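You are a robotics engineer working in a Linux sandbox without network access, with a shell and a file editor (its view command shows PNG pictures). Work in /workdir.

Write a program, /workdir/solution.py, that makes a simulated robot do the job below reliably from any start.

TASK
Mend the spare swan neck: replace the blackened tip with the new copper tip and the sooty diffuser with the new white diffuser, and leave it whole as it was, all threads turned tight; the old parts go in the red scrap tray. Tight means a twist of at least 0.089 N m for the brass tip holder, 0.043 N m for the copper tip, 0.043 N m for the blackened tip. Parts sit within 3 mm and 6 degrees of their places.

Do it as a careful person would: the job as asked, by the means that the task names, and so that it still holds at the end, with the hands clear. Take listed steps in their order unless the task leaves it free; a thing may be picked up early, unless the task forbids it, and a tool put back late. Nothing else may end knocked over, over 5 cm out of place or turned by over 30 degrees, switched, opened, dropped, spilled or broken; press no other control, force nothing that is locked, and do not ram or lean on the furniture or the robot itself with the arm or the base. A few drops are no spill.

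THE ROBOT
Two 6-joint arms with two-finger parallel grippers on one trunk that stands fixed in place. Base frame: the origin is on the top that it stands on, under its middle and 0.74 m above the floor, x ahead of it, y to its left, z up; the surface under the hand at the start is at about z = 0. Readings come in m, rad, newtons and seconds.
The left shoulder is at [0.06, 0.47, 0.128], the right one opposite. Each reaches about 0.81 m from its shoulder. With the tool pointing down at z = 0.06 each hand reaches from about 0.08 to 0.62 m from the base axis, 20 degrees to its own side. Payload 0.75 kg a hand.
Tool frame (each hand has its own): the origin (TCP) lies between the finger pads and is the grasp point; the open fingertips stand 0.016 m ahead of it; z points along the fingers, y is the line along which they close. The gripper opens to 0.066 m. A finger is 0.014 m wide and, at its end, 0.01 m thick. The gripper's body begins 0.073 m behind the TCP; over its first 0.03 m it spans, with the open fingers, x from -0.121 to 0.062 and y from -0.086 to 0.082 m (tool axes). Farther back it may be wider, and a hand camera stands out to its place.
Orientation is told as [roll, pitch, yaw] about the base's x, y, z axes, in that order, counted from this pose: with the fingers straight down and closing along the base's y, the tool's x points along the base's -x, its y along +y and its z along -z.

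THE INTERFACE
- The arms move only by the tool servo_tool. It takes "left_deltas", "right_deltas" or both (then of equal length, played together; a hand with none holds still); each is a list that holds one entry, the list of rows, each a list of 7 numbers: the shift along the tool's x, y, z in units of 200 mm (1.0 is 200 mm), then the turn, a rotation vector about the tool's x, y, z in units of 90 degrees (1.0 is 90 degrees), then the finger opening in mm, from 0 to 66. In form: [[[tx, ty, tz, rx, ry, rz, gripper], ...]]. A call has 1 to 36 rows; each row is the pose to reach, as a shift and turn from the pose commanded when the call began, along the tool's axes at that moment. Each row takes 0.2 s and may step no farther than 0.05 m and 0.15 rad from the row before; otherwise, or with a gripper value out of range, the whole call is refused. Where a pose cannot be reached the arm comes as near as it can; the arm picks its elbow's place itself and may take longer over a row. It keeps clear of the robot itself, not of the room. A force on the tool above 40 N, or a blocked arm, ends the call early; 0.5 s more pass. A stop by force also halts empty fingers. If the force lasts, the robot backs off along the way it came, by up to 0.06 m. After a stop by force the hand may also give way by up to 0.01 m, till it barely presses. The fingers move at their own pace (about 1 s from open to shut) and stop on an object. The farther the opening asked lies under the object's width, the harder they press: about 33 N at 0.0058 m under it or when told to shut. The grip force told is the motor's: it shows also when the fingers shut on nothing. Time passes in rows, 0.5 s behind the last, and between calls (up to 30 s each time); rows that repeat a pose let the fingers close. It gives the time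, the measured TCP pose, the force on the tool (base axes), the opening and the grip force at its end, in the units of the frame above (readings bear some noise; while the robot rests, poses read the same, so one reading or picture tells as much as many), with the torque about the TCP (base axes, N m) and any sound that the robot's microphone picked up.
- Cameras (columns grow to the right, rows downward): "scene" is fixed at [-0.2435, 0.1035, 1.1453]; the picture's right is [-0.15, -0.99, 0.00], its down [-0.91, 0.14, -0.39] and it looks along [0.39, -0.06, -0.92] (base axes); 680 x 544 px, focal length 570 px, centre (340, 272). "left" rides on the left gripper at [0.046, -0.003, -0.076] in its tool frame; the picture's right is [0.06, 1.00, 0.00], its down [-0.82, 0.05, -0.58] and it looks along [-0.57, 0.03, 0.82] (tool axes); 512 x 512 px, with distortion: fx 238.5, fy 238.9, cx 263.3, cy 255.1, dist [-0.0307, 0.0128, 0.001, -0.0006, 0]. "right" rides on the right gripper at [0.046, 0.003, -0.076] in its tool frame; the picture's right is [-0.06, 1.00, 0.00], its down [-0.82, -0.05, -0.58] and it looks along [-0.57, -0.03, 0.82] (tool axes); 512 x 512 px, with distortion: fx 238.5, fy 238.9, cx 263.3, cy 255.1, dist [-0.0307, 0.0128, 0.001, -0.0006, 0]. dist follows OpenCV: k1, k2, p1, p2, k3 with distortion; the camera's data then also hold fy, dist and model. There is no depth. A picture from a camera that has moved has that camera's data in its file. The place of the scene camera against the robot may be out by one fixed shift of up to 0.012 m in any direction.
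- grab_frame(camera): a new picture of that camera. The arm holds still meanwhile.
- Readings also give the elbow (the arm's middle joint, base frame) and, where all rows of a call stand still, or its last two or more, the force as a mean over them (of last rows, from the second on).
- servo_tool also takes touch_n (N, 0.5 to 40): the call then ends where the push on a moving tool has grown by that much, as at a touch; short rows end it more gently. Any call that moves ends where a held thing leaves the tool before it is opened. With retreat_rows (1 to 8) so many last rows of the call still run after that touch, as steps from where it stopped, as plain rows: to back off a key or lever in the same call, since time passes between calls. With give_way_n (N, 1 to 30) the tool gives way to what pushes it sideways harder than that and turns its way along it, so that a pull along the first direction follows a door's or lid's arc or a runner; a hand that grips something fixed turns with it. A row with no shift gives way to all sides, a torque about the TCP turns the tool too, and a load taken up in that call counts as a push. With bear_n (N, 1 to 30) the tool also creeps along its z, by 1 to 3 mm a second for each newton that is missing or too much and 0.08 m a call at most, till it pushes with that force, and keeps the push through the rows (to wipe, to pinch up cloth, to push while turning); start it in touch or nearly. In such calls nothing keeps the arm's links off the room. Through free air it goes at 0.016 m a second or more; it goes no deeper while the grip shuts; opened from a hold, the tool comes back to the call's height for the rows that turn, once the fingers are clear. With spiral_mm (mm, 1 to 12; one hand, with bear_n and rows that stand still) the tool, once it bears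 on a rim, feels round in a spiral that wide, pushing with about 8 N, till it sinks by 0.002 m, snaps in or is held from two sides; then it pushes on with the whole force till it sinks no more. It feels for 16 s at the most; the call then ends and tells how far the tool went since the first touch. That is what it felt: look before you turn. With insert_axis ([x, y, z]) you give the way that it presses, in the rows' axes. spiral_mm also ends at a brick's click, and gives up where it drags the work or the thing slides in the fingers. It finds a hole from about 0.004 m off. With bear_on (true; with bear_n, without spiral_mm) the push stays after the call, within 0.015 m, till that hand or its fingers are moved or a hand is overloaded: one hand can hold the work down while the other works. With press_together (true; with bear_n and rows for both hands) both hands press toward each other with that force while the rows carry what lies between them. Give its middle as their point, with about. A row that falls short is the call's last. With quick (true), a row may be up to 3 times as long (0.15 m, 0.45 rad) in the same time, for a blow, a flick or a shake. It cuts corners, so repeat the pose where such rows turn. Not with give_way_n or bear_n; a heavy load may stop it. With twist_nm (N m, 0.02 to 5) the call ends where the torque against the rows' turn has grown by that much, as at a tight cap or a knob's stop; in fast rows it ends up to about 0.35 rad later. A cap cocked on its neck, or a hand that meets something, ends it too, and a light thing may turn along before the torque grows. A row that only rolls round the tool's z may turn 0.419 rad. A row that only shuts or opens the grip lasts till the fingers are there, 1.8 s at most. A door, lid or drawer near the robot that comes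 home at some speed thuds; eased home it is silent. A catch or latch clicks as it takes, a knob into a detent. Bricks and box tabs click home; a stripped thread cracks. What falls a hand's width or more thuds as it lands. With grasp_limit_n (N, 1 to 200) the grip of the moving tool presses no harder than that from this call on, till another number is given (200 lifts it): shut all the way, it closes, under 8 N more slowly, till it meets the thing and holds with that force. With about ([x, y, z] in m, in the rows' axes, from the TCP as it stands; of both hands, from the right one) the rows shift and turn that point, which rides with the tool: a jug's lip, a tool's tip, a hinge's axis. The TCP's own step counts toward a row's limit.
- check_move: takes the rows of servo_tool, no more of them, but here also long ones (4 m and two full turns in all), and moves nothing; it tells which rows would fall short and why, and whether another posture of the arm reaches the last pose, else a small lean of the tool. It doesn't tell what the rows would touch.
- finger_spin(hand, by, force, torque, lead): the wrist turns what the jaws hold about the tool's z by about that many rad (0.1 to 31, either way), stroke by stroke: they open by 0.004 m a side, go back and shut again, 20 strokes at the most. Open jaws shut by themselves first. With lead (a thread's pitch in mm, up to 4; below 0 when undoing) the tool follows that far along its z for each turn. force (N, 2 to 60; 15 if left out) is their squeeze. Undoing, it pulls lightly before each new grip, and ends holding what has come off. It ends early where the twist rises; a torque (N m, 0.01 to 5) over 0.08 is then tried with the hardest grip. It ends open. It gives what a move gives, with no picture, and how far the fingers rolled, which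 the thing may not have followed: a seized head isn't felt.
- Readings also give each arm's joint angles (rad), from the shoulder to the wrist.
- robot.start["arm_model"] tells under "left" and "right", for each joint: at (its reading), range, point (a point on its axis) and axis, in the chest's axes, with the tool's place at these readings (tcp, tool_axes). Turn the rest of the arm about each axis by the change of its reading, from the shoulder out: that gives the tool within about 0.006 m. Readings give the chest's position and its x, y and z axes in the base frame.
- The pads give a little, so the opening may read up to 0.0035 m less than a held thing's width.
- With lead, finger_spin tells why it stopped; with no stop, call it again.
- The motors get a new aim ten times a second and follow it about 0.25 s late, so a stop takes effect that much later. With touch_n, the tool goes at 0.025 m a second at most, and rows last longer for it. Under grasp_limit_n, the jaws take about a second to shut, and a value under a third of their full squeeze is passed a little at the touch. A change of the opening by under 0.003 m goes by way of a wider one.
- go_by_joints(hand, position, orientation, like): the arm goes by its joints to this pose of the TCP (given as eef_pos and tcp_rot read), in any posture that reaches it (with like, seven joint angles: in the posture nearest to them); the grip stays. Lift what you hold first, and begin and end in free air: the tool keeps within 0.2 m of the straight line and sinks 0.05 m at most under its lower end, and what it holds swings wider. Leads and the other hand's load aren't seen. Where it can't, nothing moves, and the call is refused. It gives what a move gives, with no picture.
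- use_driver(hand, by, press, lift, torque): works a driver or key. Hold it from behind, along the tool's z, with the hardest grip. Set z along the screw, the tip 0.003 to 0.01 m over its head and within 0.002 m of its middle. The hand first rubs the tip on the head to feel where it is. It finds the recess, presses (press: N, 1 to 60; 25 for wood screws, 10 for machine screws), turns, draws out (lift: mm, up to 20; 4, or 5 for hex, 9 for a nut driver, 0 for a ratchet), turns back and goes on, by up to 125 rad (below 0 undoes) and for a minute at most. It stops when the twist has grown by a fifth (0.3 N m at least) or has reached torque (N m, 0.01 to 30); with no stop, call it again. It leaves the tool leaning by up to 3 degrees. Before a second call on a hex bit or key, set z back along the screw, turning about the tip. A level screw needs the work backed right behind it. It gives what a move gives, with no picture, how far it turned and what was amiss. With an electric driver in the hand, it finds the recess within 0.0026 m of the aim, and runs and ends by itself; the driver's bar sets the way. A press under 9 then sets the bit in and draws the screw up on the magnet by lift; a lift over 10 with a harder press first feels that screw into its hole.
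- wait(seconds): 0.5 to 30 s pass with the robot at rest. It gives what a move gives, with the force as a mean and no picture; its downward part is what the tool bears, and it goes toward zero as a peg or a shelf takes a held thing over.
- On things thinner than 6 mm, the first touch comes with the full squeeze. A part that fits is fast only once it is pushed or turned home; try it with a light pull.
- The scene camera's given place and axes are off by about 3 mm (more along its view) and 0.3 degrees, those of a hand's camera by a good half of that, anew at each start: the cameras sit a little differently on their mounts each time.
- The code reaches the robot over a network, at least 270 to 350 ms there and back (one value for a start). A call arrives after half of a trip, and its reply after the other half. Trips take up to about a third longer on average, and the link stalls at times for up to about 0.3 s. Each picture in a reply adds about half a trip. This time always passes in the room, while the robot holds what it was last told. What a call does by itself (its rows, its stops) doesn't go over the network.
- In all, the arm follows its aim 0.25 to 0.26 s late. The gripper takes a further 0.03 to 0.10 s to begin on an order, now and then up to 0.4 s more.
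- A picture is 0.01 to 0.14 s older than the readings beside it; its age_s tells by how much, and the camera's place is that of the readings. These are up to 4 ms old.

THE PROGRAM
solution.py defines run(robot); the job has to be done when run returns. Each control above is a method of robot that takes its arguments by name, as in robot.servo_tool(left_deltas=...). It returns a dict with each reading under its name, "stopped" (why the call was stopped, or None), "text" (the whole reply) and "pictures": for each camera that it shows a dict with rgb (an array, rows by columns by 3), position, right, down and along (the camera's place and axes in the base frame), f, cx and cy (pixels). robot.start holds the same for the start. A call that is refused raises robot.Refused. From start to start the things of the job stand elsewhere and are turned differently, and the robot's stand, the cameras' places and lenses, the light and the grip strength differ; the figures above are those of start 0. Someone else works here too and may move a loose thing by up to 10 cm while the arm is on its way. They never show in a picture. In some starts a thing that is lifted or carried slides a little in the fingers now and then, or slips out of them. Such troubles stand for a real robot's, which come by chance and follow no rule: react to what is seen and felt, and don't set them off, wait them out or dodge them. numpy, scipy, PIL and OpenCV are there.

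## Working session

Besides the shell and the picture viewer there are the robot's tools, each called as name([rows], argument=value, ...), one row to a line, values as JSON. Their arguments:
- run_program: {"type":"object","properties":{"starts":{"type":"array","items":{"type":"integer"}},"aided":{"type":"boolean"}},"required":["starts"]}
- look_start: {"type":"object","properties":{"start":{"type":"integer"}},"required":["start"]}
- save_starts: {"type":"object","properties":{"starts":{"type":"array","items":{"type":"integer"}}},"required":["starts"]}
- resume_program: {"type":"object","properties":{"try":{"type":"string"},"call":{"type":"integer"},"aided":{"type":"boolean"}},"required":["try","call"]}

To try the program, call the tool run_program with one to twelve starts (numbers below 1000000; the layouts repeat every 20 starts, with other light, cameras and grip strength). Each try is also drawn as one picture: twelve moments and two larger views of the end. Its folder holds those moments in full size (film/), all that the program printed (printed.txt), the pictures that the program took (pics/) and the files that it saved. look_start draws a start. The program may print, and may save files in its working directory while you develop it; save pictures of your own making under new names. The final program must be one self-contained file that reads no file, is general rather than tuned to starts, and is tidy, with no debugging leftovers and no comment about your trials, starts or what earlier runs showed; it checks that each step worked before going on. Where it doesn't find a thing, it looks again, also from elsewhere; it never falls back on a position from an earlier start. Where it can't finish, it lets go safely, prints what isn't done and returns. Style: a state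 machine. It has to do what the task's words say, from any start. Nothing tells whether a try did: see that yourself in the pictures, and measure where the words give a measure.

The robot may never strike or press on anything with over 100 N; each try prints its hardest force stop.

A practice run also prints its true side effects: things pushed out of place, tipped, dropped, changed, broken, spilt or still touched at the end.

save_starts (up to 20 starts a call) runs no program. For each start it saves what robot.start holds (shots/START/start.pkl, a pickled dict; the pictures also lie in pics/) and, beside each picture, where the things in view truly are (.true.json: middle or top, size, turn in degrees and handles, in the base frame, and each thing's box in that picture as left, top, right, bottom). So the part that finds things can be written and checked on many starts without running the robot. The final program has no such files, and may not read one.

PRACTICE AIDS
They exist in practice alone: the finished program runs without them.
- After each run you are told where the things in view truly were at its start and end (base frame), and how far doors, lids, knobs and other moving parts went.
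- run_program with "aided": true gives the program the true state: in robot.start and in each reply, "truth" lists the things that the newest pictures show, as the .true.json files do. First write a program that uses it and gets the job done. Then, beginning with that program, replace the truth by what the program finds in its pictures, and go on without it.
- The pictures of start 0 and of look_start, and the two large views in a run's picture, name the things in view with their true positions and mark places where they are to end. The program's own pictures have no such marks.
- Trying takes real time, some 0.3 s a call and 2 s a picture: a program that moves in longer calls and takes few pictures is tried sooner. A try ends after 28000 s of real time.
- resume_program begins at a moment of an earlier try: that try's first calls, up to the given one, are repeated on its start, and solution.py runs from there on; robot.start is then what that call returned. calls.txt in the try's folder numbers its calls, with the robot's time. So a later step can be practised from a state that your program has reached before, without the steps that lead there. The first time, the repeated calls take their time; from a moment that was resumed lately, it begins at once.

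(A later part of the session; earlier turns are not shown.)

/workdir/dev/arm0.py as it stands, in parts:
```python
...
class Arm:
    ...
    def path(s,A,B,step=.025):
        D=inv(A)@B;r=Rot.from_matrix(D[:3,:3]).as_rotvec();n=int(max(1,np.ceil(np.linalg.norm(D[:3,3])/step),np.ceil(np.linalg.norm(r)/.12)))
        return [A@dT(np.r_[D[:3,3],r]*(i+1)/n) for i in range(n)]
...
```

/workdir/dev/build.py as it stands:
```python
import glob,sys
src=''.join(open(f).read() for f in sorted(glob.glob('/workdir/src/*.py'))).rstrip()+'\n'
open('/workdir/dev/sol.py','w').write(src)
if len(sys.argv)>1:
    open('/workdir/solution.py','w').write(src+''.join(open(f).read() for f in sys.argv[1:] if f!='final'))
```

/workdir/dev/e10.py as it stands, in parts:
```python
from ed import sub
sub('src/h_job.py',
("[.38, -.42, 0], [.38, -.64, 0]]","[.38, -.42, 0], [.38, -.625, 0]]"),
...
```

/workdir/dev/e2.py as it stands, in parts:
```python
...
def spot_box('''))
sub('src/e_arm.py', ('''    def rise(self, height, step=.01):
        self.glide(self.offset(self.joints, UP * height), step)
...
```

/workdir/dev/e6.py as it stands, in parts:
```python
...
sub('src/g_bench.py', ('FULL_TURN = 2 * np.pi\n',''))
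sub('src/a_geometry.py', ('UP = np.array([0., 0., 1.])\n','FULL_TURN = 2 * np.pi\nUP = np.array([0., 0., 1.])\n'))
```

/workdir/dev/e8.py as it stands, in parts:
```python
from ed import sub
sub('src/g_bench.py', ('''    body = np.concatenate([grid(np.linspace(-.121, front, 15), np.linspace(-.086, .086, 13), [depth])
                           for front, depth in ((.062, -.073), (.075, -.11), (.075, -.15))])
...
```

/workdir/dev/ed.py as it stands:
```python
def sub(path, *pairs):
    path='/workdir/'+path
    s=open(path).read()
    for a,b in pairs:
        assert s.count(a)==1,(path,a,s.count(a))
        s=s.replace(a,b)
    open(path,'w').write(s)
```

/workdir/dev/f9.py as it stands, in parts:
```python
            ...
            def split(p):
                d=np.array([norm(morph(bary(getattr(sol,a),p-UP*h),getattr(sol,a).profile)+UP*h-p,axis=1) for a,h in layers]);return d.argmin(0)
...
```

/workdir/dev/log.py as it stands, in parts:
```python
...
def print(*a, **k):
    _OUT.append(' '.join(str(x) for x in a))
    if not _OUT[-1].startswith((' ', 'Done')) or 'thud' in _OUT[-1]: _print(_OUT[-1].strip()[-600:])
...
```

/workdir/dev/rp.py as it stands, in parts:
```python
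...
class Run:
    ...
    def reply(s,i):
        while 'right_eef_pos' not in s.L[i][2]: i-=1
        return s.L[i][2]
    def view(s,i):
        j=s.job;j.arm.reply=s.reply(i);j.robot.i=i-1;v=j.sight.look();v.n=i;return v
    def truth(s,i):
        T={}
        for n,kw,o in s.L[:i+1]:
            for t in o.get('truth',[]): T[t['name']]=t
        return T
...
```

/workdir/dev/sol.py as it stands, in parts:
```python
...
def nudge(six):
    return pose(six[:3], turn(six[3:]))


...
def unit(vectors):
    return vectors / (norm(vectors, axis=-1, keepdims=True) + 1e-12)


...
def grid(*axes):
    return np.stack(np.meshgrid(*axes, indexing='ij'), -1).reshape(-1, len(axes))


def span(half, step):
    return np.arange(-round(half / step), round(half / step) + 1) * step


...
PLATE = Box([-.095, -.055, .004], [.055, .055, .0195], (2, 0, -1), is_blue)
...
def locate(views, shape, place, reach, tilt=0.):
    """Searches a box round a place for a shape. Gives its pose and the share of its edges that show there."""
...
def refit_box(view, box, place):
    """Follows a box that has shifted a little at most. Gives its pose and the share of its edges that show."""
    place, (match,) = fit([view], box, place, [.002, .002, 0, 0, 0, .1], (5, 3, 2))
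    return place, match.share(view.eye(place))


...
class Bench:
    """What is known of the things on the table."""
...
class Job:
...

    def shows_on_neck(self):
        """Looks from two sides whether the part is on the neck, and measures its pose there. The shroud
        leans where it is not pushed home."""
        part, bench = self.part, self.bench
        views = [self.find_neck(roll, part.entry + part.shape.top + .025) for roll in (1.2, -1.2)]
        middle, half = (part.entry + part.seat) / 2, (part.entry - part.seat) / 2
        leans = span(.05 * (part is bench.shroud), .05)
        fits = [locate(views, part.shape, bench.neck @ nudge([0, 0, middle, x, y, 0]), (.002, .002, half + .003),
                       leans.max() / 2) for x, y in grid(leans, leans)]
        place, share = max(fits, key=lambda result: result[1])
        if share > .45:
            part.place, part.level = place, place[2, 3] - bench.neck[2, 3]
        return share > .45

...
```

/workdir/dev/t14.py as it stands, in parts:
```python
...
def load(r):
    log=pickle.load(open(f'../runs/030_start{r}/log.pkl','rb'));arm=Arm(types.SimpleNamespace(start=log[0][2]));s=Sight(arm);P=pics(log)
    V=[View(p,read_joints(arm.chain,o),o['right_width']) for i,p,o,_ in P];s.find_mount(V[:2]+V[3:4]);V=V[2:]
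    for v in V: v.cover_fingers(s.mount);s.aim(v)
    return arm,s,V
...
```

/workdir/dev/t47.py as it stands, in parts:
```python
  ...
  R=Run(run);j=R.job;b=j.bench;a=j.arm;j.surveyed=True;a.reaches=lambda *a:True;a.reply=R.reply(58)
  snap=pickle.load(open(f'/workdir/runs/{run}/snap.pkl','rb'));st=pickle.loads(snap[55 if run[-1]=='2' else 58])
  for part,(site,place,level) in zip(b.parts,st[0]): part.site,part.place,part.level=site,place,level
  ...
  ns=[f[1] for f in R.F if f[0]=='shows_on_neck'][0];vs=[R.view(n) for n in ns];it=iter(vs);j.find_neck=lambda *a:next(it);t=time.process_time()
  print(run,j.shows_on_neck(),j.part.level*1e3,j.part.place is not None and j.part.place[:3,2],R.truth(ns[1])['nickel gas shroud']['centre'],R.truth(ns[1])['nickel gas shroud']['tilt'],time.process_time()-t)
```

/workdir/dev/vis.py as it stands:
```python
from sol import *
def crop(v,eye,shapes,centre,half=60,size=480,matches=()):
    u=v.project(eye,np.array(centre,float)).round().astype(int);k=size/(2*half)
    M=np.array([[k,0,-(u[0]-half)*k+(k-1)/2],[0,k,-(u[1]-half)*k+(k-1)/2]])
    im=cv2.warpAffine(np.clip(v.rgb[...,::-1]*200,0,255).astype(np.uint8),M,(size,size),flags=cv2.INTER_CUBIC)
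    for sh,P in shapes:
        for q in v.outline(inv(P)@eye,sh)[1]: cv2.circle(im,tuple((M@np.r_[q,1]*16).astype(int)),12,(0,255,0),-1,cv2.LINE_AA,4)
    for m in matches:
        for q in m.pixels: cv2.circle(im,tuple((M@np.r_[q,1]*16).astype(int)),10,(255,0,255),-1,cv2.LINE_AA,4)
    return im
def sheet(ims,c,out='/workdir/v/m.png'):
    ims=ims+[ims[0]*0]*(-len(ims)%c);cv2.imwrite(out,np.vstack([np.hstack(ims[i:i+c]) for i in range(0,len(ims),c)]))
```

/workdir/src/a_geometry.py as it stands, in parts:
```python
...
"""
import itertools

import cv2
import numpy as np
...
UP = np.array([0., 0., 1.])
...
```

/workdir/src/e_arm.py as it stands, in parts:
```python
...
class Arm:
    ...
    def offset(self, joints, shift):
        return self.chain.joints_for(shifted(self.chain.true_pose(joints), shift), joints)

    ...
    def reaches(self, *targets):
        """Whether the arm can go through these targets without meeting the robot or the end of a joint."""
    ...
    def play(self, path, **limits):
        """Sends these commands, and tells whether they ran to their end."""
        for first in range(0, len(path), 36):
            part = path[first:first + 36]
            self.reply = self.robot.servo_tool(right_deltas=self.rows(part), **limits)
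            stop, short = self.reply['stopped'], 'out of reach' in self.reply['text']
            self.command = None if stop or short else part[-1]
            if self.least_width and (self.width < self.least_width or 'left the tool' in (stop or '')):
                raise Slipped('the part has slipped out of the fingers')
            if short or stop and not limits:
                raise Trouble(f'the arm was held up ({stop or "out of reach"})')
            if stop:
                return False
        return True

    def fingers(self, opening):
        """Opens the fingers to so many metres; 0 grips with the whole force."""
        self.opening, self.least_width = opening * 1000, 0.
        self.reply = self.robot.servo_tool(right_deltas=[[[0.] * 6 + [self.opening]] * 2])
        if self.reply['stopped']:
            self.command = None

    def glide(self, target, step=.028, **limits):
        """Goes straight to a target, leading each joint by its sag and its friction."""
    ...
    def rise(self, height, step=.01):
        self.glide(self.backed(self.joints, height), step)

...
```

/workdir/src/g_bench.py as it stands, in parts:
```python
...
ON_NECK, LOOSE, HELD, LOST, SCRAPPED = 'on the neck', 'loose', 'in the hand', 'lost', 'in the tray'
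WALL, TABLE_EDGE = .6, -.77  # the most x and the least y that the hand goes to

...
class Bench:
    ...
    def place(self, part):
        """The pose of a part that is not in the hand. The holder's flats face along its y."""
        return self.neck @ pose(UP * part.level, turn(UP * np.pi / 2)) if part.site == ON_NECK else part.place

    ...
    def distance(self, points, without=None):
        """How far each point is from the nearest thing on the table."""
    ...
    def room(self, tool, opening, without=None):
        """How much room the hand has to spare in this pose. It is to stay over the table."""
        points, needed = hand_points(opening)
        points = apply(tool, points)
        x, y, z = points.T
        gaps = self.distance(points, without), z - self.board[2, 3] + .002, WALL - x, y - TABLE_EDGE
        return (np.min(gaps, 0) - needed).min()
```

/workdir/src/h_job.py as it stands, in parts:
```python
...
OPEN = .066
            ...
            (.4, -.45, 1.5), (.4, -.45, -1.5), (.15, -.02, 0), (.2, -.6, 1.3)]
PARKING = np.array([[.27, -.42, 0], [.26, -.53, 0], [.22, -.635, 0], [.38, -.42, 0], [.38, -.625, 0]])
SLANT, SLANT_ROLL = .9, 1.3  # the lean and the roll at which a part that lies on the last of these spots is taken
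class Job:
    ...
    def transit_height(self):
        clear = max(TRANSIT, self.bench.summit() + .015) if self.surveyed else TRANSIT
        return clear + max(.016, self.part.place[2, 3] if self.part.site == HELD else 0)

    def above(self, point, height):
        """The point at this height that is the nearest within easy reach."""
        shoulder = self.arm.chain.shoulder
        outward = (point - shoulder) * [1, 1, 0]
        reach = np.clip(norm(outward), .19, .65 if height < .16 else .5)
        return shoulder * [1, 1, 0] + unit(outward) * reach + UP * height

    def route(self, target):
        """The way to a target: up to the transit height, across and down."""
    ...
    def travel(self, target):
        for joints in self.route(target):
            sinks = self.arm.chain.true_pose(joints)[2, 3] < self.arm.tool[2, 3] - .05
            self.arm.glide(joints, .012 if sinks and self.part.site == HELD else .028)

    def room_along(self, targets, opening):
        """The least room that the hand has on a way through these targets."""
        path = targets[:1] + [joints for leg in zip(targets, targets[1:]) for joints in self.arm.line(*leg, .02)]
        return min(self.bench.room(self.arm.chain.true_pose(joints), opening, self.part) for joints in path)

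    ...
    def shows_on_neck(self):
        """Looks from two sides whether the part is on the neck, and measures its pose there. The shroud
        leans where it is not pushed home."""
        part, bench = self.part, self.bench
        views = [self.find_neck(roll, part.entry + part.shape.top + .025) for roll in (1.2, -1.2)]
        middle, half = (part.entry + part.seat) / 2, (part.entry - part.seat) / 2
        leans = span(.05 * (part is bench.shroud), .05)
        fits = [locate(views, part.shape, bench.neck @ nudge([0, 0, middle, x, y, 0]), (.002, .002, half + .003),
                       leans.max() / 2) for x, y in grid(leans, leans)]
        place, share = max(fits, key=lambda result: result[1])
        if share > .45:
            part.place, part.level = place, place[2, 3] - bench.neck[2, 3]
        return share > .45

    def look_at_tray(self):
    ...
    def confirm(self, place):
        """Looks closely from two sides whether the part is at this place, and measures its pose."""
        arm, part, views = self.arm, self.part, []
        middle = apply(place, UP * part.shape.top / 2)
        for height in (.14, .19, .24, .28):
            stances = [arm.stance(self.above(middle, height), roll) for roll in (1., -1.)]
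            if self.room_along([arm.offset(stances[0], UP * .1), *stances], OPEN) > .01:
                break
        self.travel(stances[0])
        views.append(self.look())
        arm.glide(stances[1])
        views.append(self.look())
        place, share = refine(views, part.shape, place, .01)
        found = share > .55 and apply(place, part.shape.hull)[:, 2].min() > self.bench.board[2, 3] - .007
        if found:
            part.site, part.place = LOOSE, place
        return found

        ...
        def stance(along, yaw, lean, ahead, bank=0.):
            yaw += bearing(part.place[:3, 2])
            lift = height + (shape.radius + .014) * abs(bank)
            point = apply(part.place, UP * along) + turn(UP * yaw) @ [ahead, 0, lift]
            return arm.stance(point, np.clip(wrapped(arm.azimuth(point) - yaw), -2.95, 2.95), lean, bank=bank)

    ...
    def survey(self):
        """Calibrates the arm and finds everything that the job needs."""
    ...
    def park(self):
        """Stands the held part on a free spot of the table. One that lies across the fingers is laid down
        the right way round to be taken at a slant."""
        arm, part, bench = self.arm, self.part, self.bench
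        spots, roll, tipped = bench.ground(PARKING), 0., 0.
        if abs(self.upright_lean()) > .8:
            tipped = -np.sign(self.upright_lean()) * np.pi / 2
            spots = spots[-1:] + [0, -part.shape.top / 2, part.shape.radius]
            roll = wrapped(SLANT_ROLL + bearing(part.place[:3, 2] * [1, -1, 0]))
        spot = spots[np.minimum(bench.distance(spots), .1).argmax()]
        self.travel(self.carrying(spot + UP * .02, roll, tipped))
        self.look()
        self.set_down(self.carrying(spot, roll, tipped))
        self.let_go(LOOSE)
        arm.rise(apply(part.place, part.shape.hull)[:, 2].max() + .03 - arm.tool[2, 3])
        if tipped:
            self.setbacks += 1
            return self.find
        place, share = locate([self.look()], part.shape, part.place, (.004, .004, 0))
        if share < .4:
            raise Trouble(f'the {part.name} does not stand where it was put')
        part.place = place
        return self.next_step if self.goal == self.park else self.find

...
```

View /workdir/v/m.png

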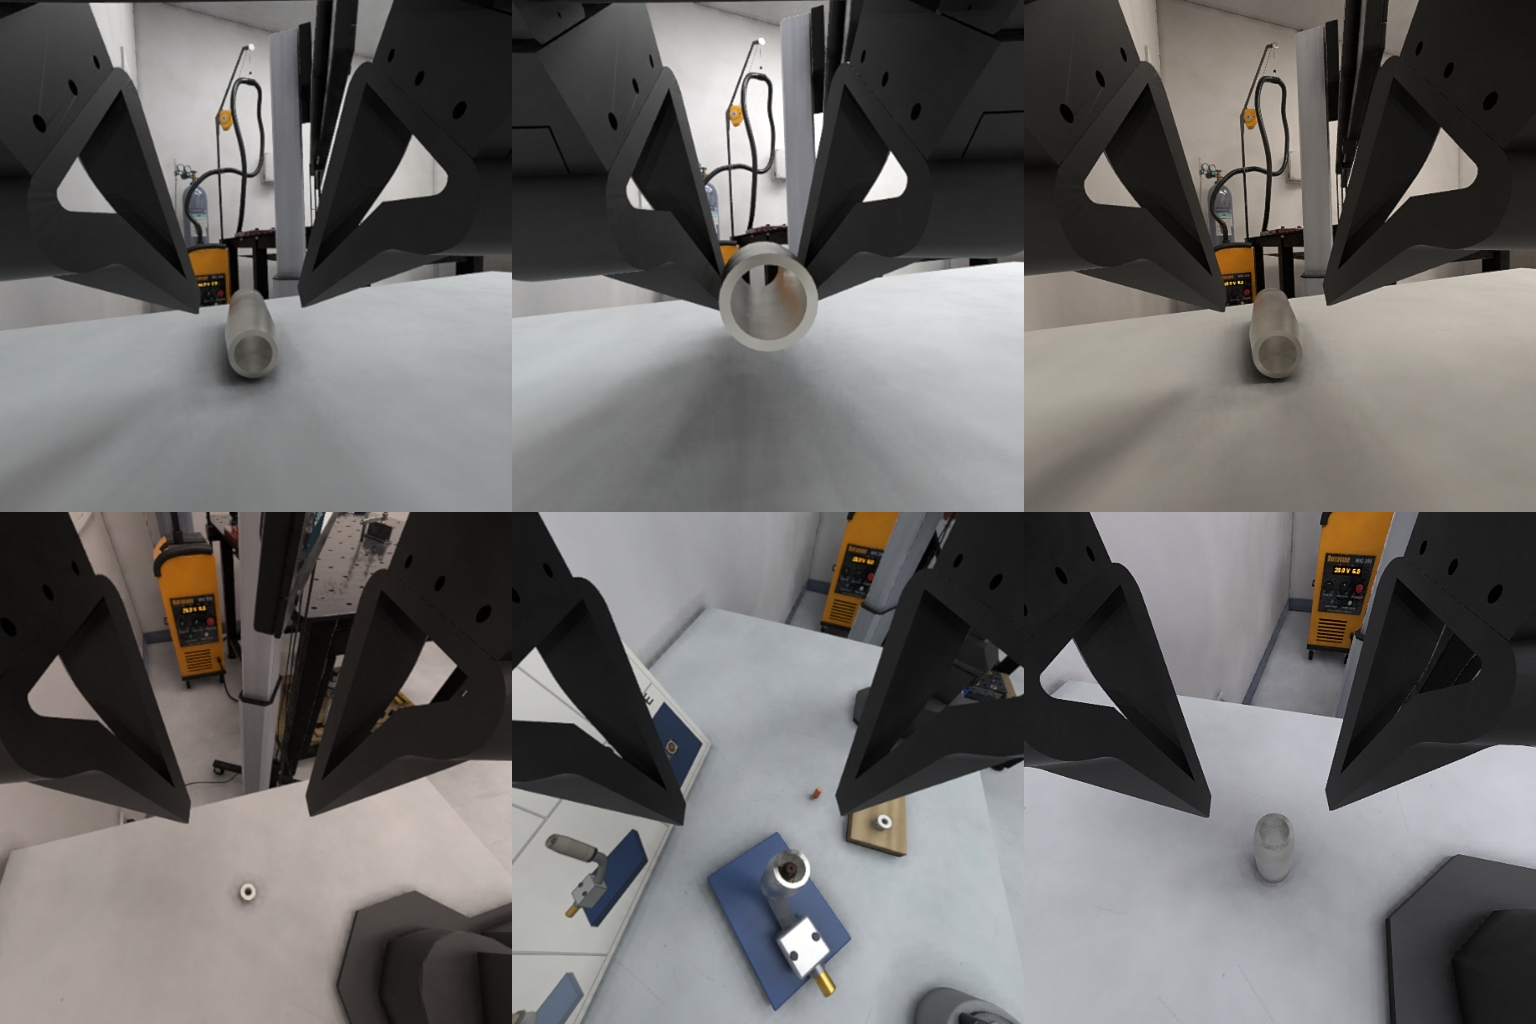

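```bash
cd /workdir/dev; cat > t60.py <<'E'
from rp import *
import glob
cases=[]
for d in sorted(glob.glob('/workdir/runs/0[34]*/log.pkl')):
  run=d.split('/')[-2]
  if not os.path.exists(d.replace('log','snap')): continue
  R=Run(run);j=R.job;b=j.bench
  snap=pickle.load(open(f'/workdir/runs/{run}/snap.pkl','rb'));seen=set()
  for f in R.F:
    if f[0]!='shows_on_neck' or tuple(f[1]) in seen: continue
    ns=f[1];seen.add(tuple(ns))
    k=min([k for k in snap if k>=ns[0]] or [max(snap)]);st=pickle.loads(snap[k])
    vs=[R.view(n) for n in ns];neck=refit_box(vs[1],PLATE,refit_box(vs[0],PLATE,st[3])[0])[0]
    T=R.truth(ns[1])
    cases.append((run,ns,f[3][0],vs,neck,{k:(t['centre'],t.get('tilt')) for k,t in T.items() if 'centre' in t}))
pickle.dump(cases,open('/tmp/cases.pkl','wb'));print(len(cases),[c[2][0] for c in cases])
E
python3 t60.py; cat > t61.py <<'E'
from rp import *
b=Bench();part=b.shroud;ims=[]
for run,ns,sh,vs,neck,T in pickle.load(open('/tmp/cases.pkl','rb')):
    if sh!='SHROUD': continue
    c,tilt=T['nickel gas shroud'];on=c[2]>.14
    middle, half = (part.entry + part.seat) / 2, (part.entry - part.seat) / 2
    leans = span(.05, .05)
    fits = [locate(vs, part.shape, neck @ nudge([0, 0, middle, x, y, 0]), (.002, .002, half + .003),leans.max() / 2) for x, y in grid(leans, leans)]
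    ok=[f for f in fits if f[0][2,3]-neck[2,3]>part.seat-.002] or fits
    P,s=max(ok,key=lambda r:r[1])
    sep=[locate([v],part.shape,P,(.002,.002,0),.01)[1] for v in vs]
    print(run,ns,'ON ' if on else 'off',round(c[2]*1e3-42),tilt,'best %.2f'%max(f[1] for f in fits),'lvl %.1f share %.2f'%((P[2,3]-neck[2,3])*1e3,s),np.round(sep,2))
E
python3 t61.py
```

```text
46 ['S', 'S', 'S', 'S', 'S', 'T', 'T', 'T', 'T', 'T', 'S', 'S', 'S', 'S', 'S', 'S', 'T', 'T', 'T', 'T', 'T', 'S', 'S', 'S', 'S', 'S', 'S', 'S', 'S', 'S', 'S', 'S', 'S', 'S', 'S', 'S', 'S', 'S', 'S', 'S', 'S', 'S', 'S', 'S', 'S', 'S']
042_start11 [48, 50] off -28 90 best 0.42 lvl 110.1 share 0.36 [0.35 0.42]
042_start13 [47, 49] off -28 90 best 0.42 lvl 109.8 share 0.42 [0.43 0.43]
042_start14 [45, 47] off -28 90 best 0.44 lvl 111.0 share 0.35 [0.35 0.38]
042_start16 [48, 50] off -28 90 best 0.40 lvl 108.1 share 0.40 [0.5  0.33]
042_start16 [151, 153] off -28 90 best 0.34 lvl 108.8 share 0.34 [0.31 0.48]
042_start2 [44, 46] off -28 90 best 0.41 lvl 106.8 share 0.41 [0.43 0.41]
042_start6 [44, 46] ON  124 2 best 0.95 lvl 123.2 share 0.95 [0.93 0.96]
042_start6 [57, 59] ON  124 2 best 0.96 lvl 122.8 share 0.96 [0.96 0.96]
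042_start6 [70, 72] ON  124 2 best 0.93 lvl 122.8 share 0.93 [0.92 0.92]
042_start6 [83, 85] ON  124 2 best 0.92 lvl 123.4 share 0.92 [0.91 0.94]
042_start6 [96, 98] ON  124 2 best 0.93 lvl 123.5 share 0.93 [0.91 0.96]
043_start16 [48, 50] ON  124 4 best 0.90 lvl 123.7 share 0.90 [0.97 0.89]
043_start16 [107, 109] off -28 90 best 0.39 lvl 107.8 share 0.39 [0.31 0.46]
043_start16 [213, 215] ON  112 0 best 0.91 lvl 111.3 share 0.91 [0.91 0.83]
043_start16 [234, 236] ON  124 3 best 0.92 lvl 123.4 share 0.92 [0.94 0.9 ]
043_start16 [293, 295] off -28 90 best 0.43 lvl 106.0 share 0.43 [0.45 0.33]
043_start16 [367, 369] ON  112 0 best 0.90 lvl 111.7 share 0.90 [0.92 0.92]
043_start16 [389, 391] ON  123 4 best 0.88 lvl 122.8 share 0.88 [0.87 0.89]
043_start16 [443, 445] off -28 90 best 0.39 lvl 107.2 share 0.39 [0.32 0.44]
043_start16 [464, 466] off -28 90 best 0.40 lvl 109.1 share 0.40 [0.32 0.45]
043_start16 [545, 547] ON  112 1 best 0.90 lvl 111.7 share 0.90 [0.92 0.84]
043_start2 [46, 48] ON  124 4 best 0.92 lvl 123.4 share 0.92 [0.94 0.92]
043_start2 [102, 104] off 0 0 best 0.39 lvl 107.6 share 0.39 [0.4  0.41]
043_start2 [150, 152] ON  112 1 best 0.94 lvl 111.3 share 0.94 [0.93 0.92]
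043_start2 [174, 176] ON  123 4 best 0.88 lvl 123.4 share 0.88 [0.94 0.88]
043_start2 [234, 236] off 0 0 best 0.41 lvl 106.9 share 0.41 [0.43 0.43]
043_start2 [294, 296] ON  112 0 best 0.94 lvl 111.2 share 0.94 [0.95 0.91]
043_start2 [315, 317] off -28 90 best 0.42 lvl 107.0 share 0.42 [0.41 0.45]
043_start2 [423, 425] off -28 90 best 0.40 lvl 106.2 share 0.40 [0.4  0.42]
043_start2 [514, 516] ON  112 1 best 0.92 lvl 111.7 share 0.92 [0.95 0.91]
043_start6 [45, 47] ON  121 2 best 0.94 lvl 120.9 share 0.94 [0.91 0.96]
043_start6 [100, 102] off -28 90 best 0.46 lvl 107.3 share 0.46 [0.5  0.41]
043_start6 [119, 121] off -28 90 best 0.44 lvl 107.3 share 0.44 [0.45 0.42]
043_start6 [141, 143] off -28 90 best 0.46 lvl 106.7 share 0.46 [0.45 0.41]
043_start6 [157, 159] off -28 90 best 0.46 lvl 107.9 share 0.46 [0.44 0.51]
043_start6 [174, 176] off -28 90 best 0.45 lvl 108.0 share 0.45 [0.46 0.4 ]
```

```bash
cd /workdir/runs; for d in 038* 039* 040* 041* 042*; do [ -f $d/detail.txt ] && awk -v d=$d '/shows_on_neck/{z=$0; sub(/.* at \[/,"",z); sub(/\].*/,"",z); n=split(z,a," "); s=$NF; getline; sub(/.*-> /,""); printf "%s:%.0f/%s/%s ", (d==p?"":d), a[3], s, substr($1,1,6); p=d} END{print ""}' $d/detail.txt; done | grep -v '^$' | cut -c1-330
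```

```text
039_start1:126/0.72/next_s :141/0.76/next_s :162/0.79/next_s :110/0.84/next_s 
039_start10:126/0.74/next_s :142/0.90/next_s 
039_start15:126/0.76/next_s :140/0.74/next_s :162/0.86/next_s :109/0.85/next_s 
039_start3:106/0.33/candid :125/0.75/next_s :140/0.74/next_s :160/0.36/candid :161/0.81/next_s :108/0.35/candid :108/0.34/candid 
039_start8:124/0.68/next_s :140/0.77/next_s :160/0.80/next_s :105/0.36/candid :109/0.86/next_s 
040_start10:126/0.75/next_s :142/0.83/next_s :162/0.82/next_s :110/0.87/next_s 
040_start12:167/0.79/grip_m :127/0.74/next_s :142/0.82/next_s :162/0.65/next_s :111/0.90/next_s 
040_start16:126/0.75/next_s :141/0.90/next_s :162/0.80/next_s :110/0.89/next_s 
040_start17:105/0.38/candid :105/0.38/candid :106/0.38/candid 
040_start19:126/0.74/next_s :141/0.90/next_s :162/0.74/next_s :104/0.34/candid :109/0.91/next_s 
040_start3:126/0.73/next_s :141/0.84/next_s :162/0.77/next_s :110/0.89/next_s 
041_start17:123/0.41/candid :125/0.74/next_s :140/0.65/next_s :162/0.85/next_s :110/0.90/next_s 
041_start2:106/0.33/candid :123/0.41/tray :124/0.76/next_s :140/0.86/next_s :161/0.76/next_s :109/0.91/next_s 
041_start4:124/0.71/next_s :139/0.85/next_s :160/0.82/next_s :108/0.89/next_s 
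041_start5:105/0.36/candid :124/0.75/next_s :139/0.23/candid :140/0.88/next_s :160/0.79/next_s :109/0.88/next_s 
041_start7:109/0.49/grip_m :162/0.29/tray :126/0.65/next_s :140/0.80/next_s :161/0.78/next_s :110/0.90/next_s 
041_start9:106/0.34/candid :161/0.29/tray 
042_start11:109/0.31/candid 
042_start13:107/0.38/candid 
042_start14:107/0.37/candid 
042_start16:108/0.34/candid :109/0.23/candid 
042_start18:160/0.59/grip_m :162/0.46/grip_m :161/0.56/grip_m :161/0.54/grip_m :161/0.59/grip_m 
042_start2:106/0.33/candid 
042_start4:105/0.38/candid :106/0.37/candid :108/0.88/next_s :106/0.38/candid :106/0.35/candid :108/0.82/next_s :106/0.35/candid 
042_start5:167/0.38/candid :140/0.36/candid :168/0.38/candid :167/0.25/candid :121/0.38/candid :166/0.22/candid 
042_start6:123/0.62/grip_m :122/0.67/grip_m :122/0.65/grip_m :123/0.45/grip_m :123/0.62/grip_m 
042_start7:169/0.51/grip_m :168/0.54/grip_m :164/0.46/grip_m :164/0.58/grip_m :163/0.60/grip_m 
```

```bash
cd /workdir; printf 'def run(robot):\n    robot.wait(seconds=1)\n' > solution.py
```

```text
(no output)
```

resume_program(try="043_start2", call=99, aided=true)

```text
start 2: the program ran to its end; ended at 231 s after 1 calls; force stops 0; side effects: none; picture: runs/044_start2/film.png
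truly, at the start (base frame, m): swan neck holder middle [0.197, -0.062, 0.075], turned -143.0 degrees; white diffuser middle [0.168, -0.227, 0.028], turned -92.0 degrees; copper tip middle [0.087, -0.198, 0.015], turned -148.0 degrees; nickel gas shroud middle [0.176, -0.078, 0.154], turned -143.0 degrees; blackened tip middle [0.176, -0.078, 0.179], turned -143.0 degrees; red scrap tray top [0.137, 0.149, 0.004], turned -69.0 degrees; spares board middle [0.167, -0.255, 0.013], turned -92.0 degrees; neck leaflet middle [0.449, -0.071, 0.133], turned -101.0 degrees
truly, at the end (base frame, m): swan neck holder middle [0.197, -0.062, 0.075], turned -143.0 degrees; white diffuser middle [0.168, -0.227, 0.028], turned -92.0 degrees; brass tip holder middle [0.176, -0.078, 0.157], turned -143.0 degrees; copper tip middle [0.087, -0.198, 0.015], turned -148.0 degrees; nickel gas shroud middle [0.246, -0.334, 0.042], turned 157.0 degrees; blackened tip middle [0.176, -0.078, 0.179], turned -143.0 degrees; sooty diffuser middle [0.176, -0.078, 0.136], turned -143.0 degrees; red scrap tray top [0.137, 0.149, 0.004], turned -69.0 degrees; spares board middle [0.167, -0.255, 0.013], turned -92.0 degrees; neck leaflet middle [0.449, -0.071, 0.133], turned -101.0 degrees; red scrap tray middle [0.137, 0.149, 0.014], turned -69.0 degrees
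```

```bash
cd /workdir; grep -v shows_on_neck runs/043_start2/detail.txt | awk '/DROP \[309\]/,0' | cut -c1-200 | head -70
```

```text
DROP [309] shroud at [ 224.6 -264.9  221. ]
      [309] heard: thud, thud
park: the part has slipped out of the fingers
  [312] t=768 -> find  tool [ 269.4 -420.2  287.4] w 0.0390 nicke[ 238 -198   14]/-132/90
    candidates [319] []
    candidates [321] [([206.0, -164.0, 11.0], [0.8, -0.7, -0.0]), ([205.0, -165.0, 11.0], [0.8, -0.6, -0.0]), ([205.0, -165.0, 11.0], [0.8, -0.6, -0.0])]
    refine [326] at [ 205.2 -168.3   11.9] moved [-0.3 -4.2  1. ] axis [ 74.7 -66.5  -0.4] share 0.91
  [326] t=828 -> grip_loose  tool [ 236.7 -192.3  140.8] w 0.0499 nicke[ 238 -198   14]/-132/90
    grip 1 [0.95, 0.14, 2.18, 0.0, 0.82, -1.46] z [-0.0, -0.0, -1.0] room 2.1
    grip_loose [332] at [ 206.2 -168.8   11.9] moved [-0.   0.3  1. ] tilt [ 42.8 -38.1] share 0.78
  [338] t=859 -> lift  tool [ 250.3 -208.1   16.4] w 0.0268 nicke[ 238 -198   14]/-132/90
    look [341] at [ 206.7 -168.9   39.4] moved [ 0.4 -0.   0.3] tilt [ 42.8 -38.1] share 0.77
  [341] t=864 -> deliver  tool [ 250.5 -208.    43.6] w 0.0268 
    look [346] at [ 378.8 -667.9   29.6] moved [-0.1 -0.  -0.1] tilt [15.7 55.1] share 0.76
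    set_down [18.6, 20.7, 19.1, 21.0, 18.9, 17.2, 16.2, 15.9, 15.7, 15.7] [-3.4, 1.2, 13.1]
  [359] t=903 -> find  tool [ 395.5 -610.8   58.2] w 0.0470 nicke[ 382 -624   14]/164/90
    refine [366] at [ 371.  -663.5   13. ] moved [-8.6  3.4 -0.3] axis [28.3 95.9 -0.7] share 0.88
  [366] t=918 -> grip_loose  tool [ 391.9 -627.   141.1] w 0.0501 nicke[ 382 -624   14]/164/90
    grip 1 [0.01, 0.44, 2.04, -0.92, 1.21, 2.46] z [-0.22, -0.75, -0.62] room 3.7
    grip_loose [372] at [ 368.6 -666.8   13. ] moved [ 0.  -1.5 -3.8] tilt [16.2 55. ] share 0.87
  [378] t=955 -> lift  tool [ 382.6 -620.1   16.1] w 0.0265 nicke[ 382 -624   13]/164/90
    look [381] at [ 378.7 -633.4   35.3] moved [ 0.6 -0.   1.5] tilt [16.5 54.9] share 0.94
  [381] t=961 -> deliver  tool [ 392.3 -588.2   38.1] w 0.0265 
    look [385] at [ 269.1 -420.5   16.8] moved [ 0.1 -0.   0.2] tilt [-0.  -0.1] share 0.87
    set_down [47.1, 47.8, 46.3, 44.8, 44.7, 44.6] [3.5, 1.6, 16.0]
    park [395] at [ 267.9 -420.7   -0.1] moved [-1.7  0.1 -0. ] tilt [0.1 0. ] share 0.84
  [395] t=993 -> next_step  tool [ 325.6 -407.   113.2] w 0.0465 swan [197 -62  75]/-143/0 white[ 168 -227   28]/-92/0 coppe[  87 -198   15]/-148/0 nicke[ 270 -421   42]/-3/0 black[176 -78 179]/-143/0
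Done: off
    refine [402] at [ 269.1 -420.4   -1.2] moved [ 1.2  0.3 -1.2] axis [  0.2   0.  100. ] share 0.79
  [402] t=1010 -> grip_loose  tool [ 268.  -420.8  141.4] w 0.0504 nicke[ 270 -421   42]/-3/0
    grip 1 [0.23, -0.28, 2.5, 0.0, 0.91, 0.0] z [-0.0, -0.0, -1.0] room 39.2
    grip_loose [408] at [ 268.9 -420.7   -1.2] moved [-0.3 -0.3 -0. ] tilt [0.1 0. ] share 0.68
  [412] t=1032 -> lift  tool [ 269.  -421.5   52.1] w 0.0262 nicke[ 270 -421   42]/-2/0
    look [415] at [ 269.4 -421.2   25.3] moved [ 0.7 -0.   0.5] tilt [0.1 0.1] share 0.65
  [415] t=1037 -> deliver  tool [ 268.5 -421.4   78.1] w 0.0262 
DROP [417] shroud at [ 220.7 -231.9  218.2]
      [417] heard: thud
mount: the part has slipped out of the fingers
  [420] t=1050 -> find  tool [173.2 -77.  290.8] w 0.0389 nicke[ 291 -418   14]/28/90
    candidates [427] [([356.0, -102.0, 11.0], [-0.2, -1.0, -0.0]), ([349.0, -101.0, 11.0], [-0.2, -1.0, -0.0])]
    refine [432] at [ 347.6 -204.9   18.4] moved [  -8.1 -103.2    7.4] axis [18.  98.3  2.6] share 0.49
    candidates [435] []
    candidates [437] []
    candidates [439] []
    candidates [441] []
    candidates [443] [([271.0, -378.0, 11.0], [0.5, -0.9, 0.0]), ([271.0, -378.0, 11.0], [0.5, -0.9, 0.0]), ([275.0, -377.0, 10.0], [0.4, -0.9, 0.0])]
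    refine [448] at [ 271.5 -379.3   12.1] moved [ 0.3 -1.   0.9] axis [ 46.2 -88.7   0.9] share 0.87
  [448] t=1163 -> grip_loose  tool [ 291.2 -415.2  141. ] w 0.0499 nicke[ 291 -418   14]/28/90
    grip 1 [-0.29, 0.34, 2.24, 0.62, 1.33, -2.72] z [-0.36, 0.69, -0.62] room 3.6
    grip_loose [454] at [ 272.1 -377.7   12.1] moved [-0.   1.3 -1.1] tilt [ 26.5 -50.8] share 0.82
  [460] t=1198 -> lift  tool [ 294.5 -420.7   16.8] w 0.0263 nicke[ 292 -417   13]/28/90
    look [463] at [ 287.9 -408.8   37.8] moved [ 0.4 -0.   1.9] tilt [ 26.6 -50.7] share 0.92
  [463] t=1204 -> deliver  tool [ 309.6 -450.1   42.2] w 0.0263 
    look [467] at [ 269.  -419.7   17. ] moved [ 0.1 -0.   0.3] tilt [0.3 0.1] share 0.94
    set_down [46.8, 47.3, 47.3, 46.6, 44.5, 44.0, 43.8] [0.7, -0.4, 15.2]
    park [478] at [ 268.4 -420.5   -0.3] moved [-0.5 -0.1 -0. ] tilt [0.4 0.1] share 0.82
  [478] t=1238 -> find  tool [ 324.  -407.3  113.9] w 0.0463 nicke[ 271 -421   42]/-92/0
    refine [485] at [ 269.8 -419.7   -1.9] moved [ 1.3  0.8 -1.6] axis [  0.6   0.1 100. ] share 0.77
  [485] t=1254 -> grip_loose  tool [ 268.6 -420.5  140.2] w 0.0504 nicke[ 271 -421   42]/-92/0
    grip 1 [0.23, -0.27, 2.5, 0.0, 0.91, -0.3] z [-0.0, -0.0, -1.0] room 38.5
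    grip_loose [491] at [ 270.  -420.1   -1.9] moved [ 0.1 -0.5 -0. ] tilt [0.4 0.1] share 0.80
  [494] t=1274 -> lift  tool [ 269.9 -420.2   50.9] w 0.0270 nicke[ 270 -420   42]/-92/0
    look [497] at [ 270.9 -420.5   25.9] moved [-0.  -0.   1.1] tilt [ 0.3 -0.2] share 0.66
  [497] t=1279 -> deliver  tool [ 270.9 -420.8   77.7] w 0.0270 
    look [500] at [172.7 -76.2 212.3] moved [ 0.2 -0.  -0.2] tilt [0.2 0.5] share 0.75
    look [503] at [173.4 -76.1 201.4] moved [-0. -0.  0.] tilt [0. 0.] share 0.75
    track_neck [503] at [173.1 -76.7  -2.6] moved [ 0.5 -0.  -0. ] tilt [-0. -0.] share 0.72
    lower left -5.6 calls 1 [False]
      [509] heard: snap
  [511] t=1315 -> check  tool [173.  -77.7 161.5] w 0.0471 
```

resume_program(try="043_start2", call=315, aided=true)

```text
start 2: the program ran to its end; ended at 767 s after 1 calls; force stops 1, the hardest at 51 N; side effects: none; picture: runs/045_start2/film.png
truly, at the start (base frame, m): swan neck holder middle [0.197, -0.062, 0.075], turned -143.0 degrees; white diffuser middle [0.168, -0.227, 0.028], turned -92.0 degrees; copper tip middle [0.087, -0.198, 0.015], turned -148.0 degrees; nickel gas shroud middle [0.176, -0.078, 0.154], turned -143.0 degrees; blackened tip middle [0.176, -0.078, 0.179], turned -143.0 degrees; red scrap tray top [0.137, 0.149, 0.004], turned -69.0 degrees; spares board middle [0.167, -0.255, 0.013], turned -92.0 degrees; neck leaflet middle [0.449, -0.071, 0.133], turned -101.0 degrees
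truly, at the end (base frame, m): swan neck holder middle [0.197, -0.062, 0.075], turned -143.0 degrees; white diffuser middle [0.168, -0.227, 0.028], turned -92.0 degrees; brass tip holder middle [0.176, -0.078, 0.157], turned -143.0 degrees; copper tip middle [0.087, -0.198, 0.015], turned -148.0 degrees; nickel gas shroud middle [0.352, -0.423, 0.014], turned 89.0 degrees; blackened tip middle [0.176, -0.078, 0.179], turned -143.0 degrees; sooty diffuser middle [0.176, -0.078, 0.136], turned -143.0 degrees; red scrap tray top [0.137, 0.149, 0.004], turned -69.0 degrees; spares board middle [0.167, -0.255, 0.013], turned -92.0 degrees; neck leaflet middle [0.449, -0.071, 0.133], turned -101.0 degrees; red scrap tray middle [0.137, 0.149, 0.014], turned -69.0 degrees
```

resume_program(try="043_start2", call=152, aided=true)

```text
start 2: the program ran to its end; ended at 383 s after 1 calls; force stops 0; side effects: none; picture: runs/046_start2/film.png
truly, at the start (base frame, m): swan neck holder middle [0.197, -0.062, 0.075], turned -143.0 degrees; white diffuser middle [0.168, -0.227, 0.028], turned -92.0 degrees; copper tip middle [0.087, -0.198, 0.015], turned -148.0 degrees; nickel gas shroud middle [0.176, -0.078, 0.154], turned -143.0 degrees; blackened tip middle [0.176, -0.078, 0.179], turned -143.0 degrees; red scrap tray top [0.137, 0.149, 0.004], turned -69.0 degrees; spares board middle [0.167, -0.255, 0.013], turned -92.0 degrees; neck leaflet middle [0.449, -0.071, 0.133], turned -101.0 degrees
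truly, at the end (base frame, m): swan neck holder middle [0.197, -0.062, 0.075], turned -143.0 degrees; white diffuser middle [0.168, -0.227, 0.028], turned -92.0 degrees; copper tip middle [0.087, -0.198, 0.015], turned -148.0 degrees; nickel gas shroud middle [0.176, -0.077, 0.154], turned -163.0 degrees; blackened tip middle [0.176, -0.078, 0.179], turned -143.0 degrees; red scrap tray top [0.137, 0.149, 0.004], turned -69.0 degrees; spares board middle [0.167, -0.255, 0.013], turned -92.0 degrees; neck leaflet middle [0.449, -0.071, 0.133], turned -101.0 degrees; red scrap tray middle [0.137, 0.149, 0.014], turned -69.0 degrees
```

```bash
cd /workdir; ls runs/040_start19 runs/041_start2; grep -il "dropped" runs/04[012]*/*.txt | head
```

```text
runs/040_start19:
cal.pkl
calls.txt
detail.txt
film.png
fits.pkl
fits0.png
fits1.png
fits2.png
fits3.png
printed.txt
snap.pkl
solution.py

runs/041_start2:
cal.pkl
calls.txt
detail.txt
film.png
fits.pkl
fits0.png
fits1.png
fits2.png
fits3.png
printed.txt
snap.pkl
solution.py
runs/042_start18/detail.txt
runs/042_start18/printed.txt
runs/042_start5/detail.txt
runs/042_start5/printed.txt
runs/042_start7/detail.txt
runs/042_start7/printed.txt
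```

resume_program(try="043_start16", call=215, aided=true)

```text
start 16: the program ran to its end; ended at 514 s after 1 calls; force stops 1, the hardest at 54 N; side effects: none; picture: runs/047_start16/film.png
truly, at the start (base frame, m): swan neck holder middle [0.192, -0.062, 0.075], turned -99.0 degrees; white diffuser middle [0.121, -0.214, 0.028], turned -108.0 degrees; copper tip middle [0.156, -0.348, 0.015], turned -123.0 degrees; nickel gas shroud middle [0.188, -0.088, 0.154], turned -99.0 degrees; red scrap tray top [0.146, 0.14, 0.004], turned -101.0 degrees; spares board middle [0.112, -0.241, 0.013], turned -108.0 degrees
truly, at the end (base frame, m): swan neck holder middle [0.192, -0.062, 0.075], turned -99.0 degrees; white diffuser middle [0.121, -0.214, 0.028], turned -108.0 degrees; brass tip holder middle [0.188, -0.088, 0.157], turned -99.0 degrees; copper tip middle [0.156, -0.348, 0.015], turned -123.0 degrees; blackened tip middle [0.188, -0.088, 0.179], turned -99.0 degrees; sooty diffuser middle [0.188, -0.088, 0.136], turned -99.0 degrees; red scrap tray top [0.146, 0.14, 0.004], turned -101.0 degrees; neck leaflet middle [0.426, -0.045, 0.133], turned -81.0 degrees; spares board middle [0.112, -0.241, 0.013], turned -108.0 degrees; red scrap tray middle [0.146, 0.14, 0.014], turned -101.0 degrees
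```

```bash
cd /workdir; grep -v "shows_on_neck\|look \[" runs/043_start16/detail.txt | awk '/DROP \[101\]/,/DROP \[228\]/' | cut -c1-170; grep -v "shows_on_neck\|look \[" runs/040_start19/detail.txt | awk '/slipped/,0' | cut -c1-170 | head -24
```

```text
DROP [101] shroud at [ 221.7 -212.5  218.6]
      [101] heard: thud
mount: the part has slipped out of the fingers
  [104] t=241 -> find  tool [189.9 -88.4 288.5] w 0.0390 nicke[ 208 -343   14]/-52/90
    candidates [111] [([241.0, -318.0, 11.0], [-0.8, -0.6, -0.0])]
    refine [116] at [ 240.2 -317.2   12.9] moved [-0.8  0.7  1.4] axis [-79.3 -60.9  -0.1] share 0.95
  [116] t=280 -> grip_loose  tool [ 206.8 -342.5  141.2] w 0.0501 nicke[ 208 -343   14]/-52/90
    grip 1 [0.71, -0.24, 2.63, 0.01, 0.74, 0.09] z [-0.0, -0.0, -1.0] room 2.8
    grip_loose [122] at [ 240.6 -317.4   12.9] moved [-0.   0.4 -0.2] tilt [-45.4 -34.9] share 0.88
  [127] t=311 -> lift  tool [ 207.1 -343.5   16.5] w 0.0263 nicke[ 208 -343   13]/-52/90
  [130] t=316 -> deliver  tool [ 207.6 -343.5   41.8] w 0.0263 
    set_down [21.1, 20.7, 16.2, 16.2, 16.0, 15.8] [-3.3, 0.4, 14.3]
  [143] t=344 -> find  tool [ 390.2 -625.5   58. ] w 0.0463 nicke[ 391 -624   13]/164/90
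    refine [150] at [ 377.9 -666.3   12.4] moved [-0.9  0.7 -0.7] axis [28.4 95.9 -1.1] share 0.83
  [150] t=359 -> grip_loose  tool [ 390.6 -626.7  140.8] w 0.0502 nicke[ 391 -624   13]/164/90
    grip 1 [-0.0, 0.45, 2.01, -0.91, 1.21, 2.47] z [-0.22, -0.75, -0.62] room 2.4
    grip_loose [156] at [ 377.2 -669.2   12.5] moved [ 0.   0.1 -3. ] tilt [16.2 54.9] share 0.82
  [159] t=392 -> lift  tool [ 390.8 -623.    15.9] w 0.0263 nicke[ 391 -624   13]/164/90
  [162] t=398 -> deliver  tool [ 398.2 -591.5   37.4] w 0.0263 
    set_down [47.0, 48.0, 45.5, 44.0, 44.0, 43.8, 43.7] [3.9, -0.3, 19.5]
    park [177] at [ 267.4 -420.7   -0.4] moved [-2.2 -0.1 -0. ] tilt [0.1 0.1] share 0.80
  [177] t=430 -> find  tool [ 326.2 -406.5  113.3] w 0.0463 nicke[ 270 -419   42]/-152/0
    refine [184] at [ 268.5 -420.4   -1.3] moved [ 1.1  0.3 -1. ] axis [  0.2   0.2 100. ] share 0.81
  [184] t=446 -> grip_loose  tool [ 267.  -420.9  139.5] w 0.0505 nicke[ 270 -419   42]/-152/0
    grip 1 [0.23, -0.28, 2.51, 0.01, 0.9, -0.27] z [-0.0, -0.0, -1.0] room 38.6
    grip_loose [190] at [ 269.1 -420.7   -1.3] moved [ 0.5 -0.4 -0. ] tilt [0.1 0.1] share 0.86
  [193] t=467 -> lift  tool [ 268.5 -420.5   51.6] w 0.0270 nicke[ 269 -419   42]/-152/0
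  [196] t=471 -> deliver  tool [ 268.  -420.4   76.7] w 0.0270 
    track_neck [205] at [186.5 -88.6  -1.3] moved [ 0.5 -0.5  0. ] tilt [-0.  0.] share 0.74
    lower left -5.4 calls 1 [False]
      [208] heard: snap
  [210] t=506 -> check  tool [187.1 -89.  163. ] w 0.0472 
  [215] t=518 -> next_step  tool [187.5 -86.6 253.3] w 0.0472 swan [192 -62  75]/-99/0 white[ 121 -214   28]/-108/0 coppe[ 156 -348   15]/-123/0 nicke[188 -89 154]/-111/0
Done: on
  [216] t=522 -> grip_mounted  tool [187.8 -86.8 253.6] w 0.0499 
    track_neck [221] at [187.  -88.6  -1.3] moved [ 0.7 -0.2 -0. ] tilt [-0.  0.] share 0.82
  [223] t=535 -> lift  tool [186.7 -88.3 164. ] w 0.0268 nicke[188 -88 154]/-111/0
      [224] heard: pop
  [226] t=541 -> deliver  tool [186.6 -89.1 257.9] w 0.0268 
DROP [228] shroud at [ 206.3 -167.6  224.2]
mount: the part has slipped out of the fingers
  [528] t=1154 -> find  tool [ 199.9 -150.7  282.5] w 0.0388 
    candidates [535] [([221.0, -266.0, -3.0], [0.0, -0.0, 1.0])]
    refine [540] at [ 221.6 -265.6   -2.4] moved [0.4 0.4 0.3] tilt [0. 0.] share 0.78
  [540] t=1188 -> grip_loose  tool [ 221.7 -265.9  140.5] w 0.0498 swan [191 -71  75]/-113/0 white[181 -96 136]/-99/0 coppe[181 -95 179]/123/0 nicke[ 216 -263   42]/-166/
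    grip 1 [0.9, -0.13, 2.35, 0.04, 0.93, -0.0] z [-0.0, -0.0, -1.0] room 16.5
    grip_loose [546] at [ 222.  -265.5   -2.4] moved [0.4 0.1 0. ] tilt [0. 0.] share 0.83
  [549] t=1207 -> lift  tool [ 222.  -265.3   50.5] w 0.0270 swan [191 -71  75]/-113/0 white[181 -96 136]/-99/0 coppe[181 -95 179]/123/0 nicke[ 216 -263   42]/-166/0 blac
  [552] t=1212 -> deliver  tool [ 221.5 -266.9   75. ] w 0.0270 
    track_neck [557] at [188.  -97.6  -1.8] moved [ 0.3 -0.1 -0. ] tilt [-0. -0.] share 0.81
    lower left -5.3 calls 1 [False]
      [561] heard: snap
  [563] t=1241 -> check  tool [188.  -97.  162.7] w 0.0470 
  [568] t=1253 -> next_step  tool [187.7 -96.9 253.8] w 0.0470 swan [191 -71  75]/-113/0 white[181 -96 136]/-99/0 coppe[181 -95 179]/123/0 nicke[181 -95 154]/-147/0 black
Done: push the shroud on
cpu 58 calls 571 pics 102
```

```bash
cd /workdir/dev; cat > e11.py <<'E'
from ed import sub
sub('src/h_job.py',
("PARKING = np.array([[.27, -.42, 0], [.26, -.53, 0], [.22, -.635, 0], [.38, -.42, 0], [.38, -.625, 0]])",
 "PARKING = np.array([[.27, -.42, 0], [.26, -.53, 0], [.38, -.42, 0], [.37, -.53, 0], [.4, -.625, 0]])"),
("np.minimum(bench.distance(spots), .1)","np.minimum(bench.distance(spots), .08)"),
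("""        if share > .45:
            part.place, part.level = place, place[2, 3] - bench.neck[2, 3]
        return share > .45
""","""        if share > .55:
            part.place, part.level = place, place[2, 3] - bench.neck[2, 3]
        return share > .55
"""),
("""        for height in (.14, .19, .24, .28):
            stances = [arm.stance(self.above(middle, height), roll) for roll in (1., -1.)]
            if self.room_along([arm.offset(stances[0], UP * .1), *stances], OPEN) > .01:
                break
""","""        for height, aside in grid([.14, .19, .24, .28], [0, .06]):
            stances = [arm.stance(self.above(middle + [0, aside, 0], height), roll) for roll in (1., -1.)]
            way = [arm.offset(stances[0], UP * max(self.transit_height() - height, 0)), *stances]
            if self.room_along(way, OPEN) > .01 and arm.reaches(*way):
                break
        else:
            return False
"""))
sub('src/g_bench.py',
("WALL, TABLE_EDGE = .6, -.77  # the most x and the least y that the hand goes to",
 "WALL = .6  # the most x that the hand goes to\nEDGE = [.28, .33], [-.72, -.77]  # the least y, by x: a screen stands close beside the table"),
("y - TABLE_EDGE","y - np.interp(x, *EDGE)"))
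sub('src/a_geometry.py',("import itertools\n","import itertools\nimport re\n"))
sub('src/e_arm.py',
("""            stop, short = self.reply['stopped'], 'out of reach' in self.reply['text']
""","""            stop = self.reply['stopped']
            short = [float(gap) for gap in re.findall(r'short by ([\\d.]+) m', self.reply['text'])]
"""),
("if short or stop and not limits:","if max(short, default=0) > .006 or stop and not limits:"))
E
python3 e11.py; python3 - <<'E'
import pickle,glob,re,collections
c=collections.Counter()
for f in glob.glob('/workdir/runs/0*/log.pkl'):
    try: L=pickle.load(open(f,'rb'))
    except Exception: continue
    for x in L:
        if len(x)!=3 or not isinstance(x[2],dict): continue
        for l in x[2].get('text','').split('\n'):
            if 'out of reach' in l and x[0]=='servo_tool': c[l[:260]]+=1
for k,v in c.most_common(12): print(v,k)
E
```

```text
3 right hand out of reach, approached as far as the arm can: row 3 (row 3: the arm would meet the robot's body; short by 0.004 m and 0.0 rad)
1 right hand out of reach, approached as far as the arm can: row 7 (row 7: joint 6 at its end (1 is at the shoulder); short by 0.001 m and 0.087 rad)
1 right hand out of reach, approached as far as the arm can: row 4 (row 4: the arm would meet the robot's body; short by 0.008 m and 0.0 rad)
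```

```bash
cd /workdir/dev; cat > e12.py <<'E'
from ed import sub
sub('src/h_job.py',
("""            way = [arm.offset(stances[0], UP * max(self.transit_height() - height, 0)), *stances]
            if self.room_along(way, OPEN) > .01 and arm.reaches(*way):
""","""            way = [*self.route(stances[0]), stances[1]]
            if self.room_along(way[-3:], OPEN) > .01 and arm.reaches(*way):
"""))
sub('src/e_arm.py',
("""            short = [float(gap) for gap in re.findall(r'short by ([\\d.]+) m', self.reply['text'])]
""","""            short = [float(shift) + float(angle) / 10
                     for shift, angle in re.findall(r'short by ([\\d.]+) m and ([\\d.]+) rad', self.reply['text'])]
"""))
E
python3 e12.py; cat > x5.py <<'E'

# topple harness
def main(job):
    b = job.bench; survey = job.survey; take_up = job.take_up
    def after():
        survey(); job.plan = [(b.shroud, job.park, 'off'), (b.shroud, job.mount, 'on')]
        return take_up
    def topple():
        a = job.arm; p = b.shroud.place[:3, 3]; d = unit(np.array([1., -.3 if int(b.neck[0, 3] * 1e5) % 2 else .6, 0]))
        a.fingers(0.002); job.travel(a.stance(p - d * .04 + UP * .085)); a.glide(a.stance(p + d * .02 + UP * .085), .004); a.rise(.05)
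        return take_up
    job.survey = after; job.take_up = topple; job.run()
E
cd ..; python3 dev/build.py dev/log.py dev/x5.py; python3 -c "import solution"
```

```text
(no output)
```

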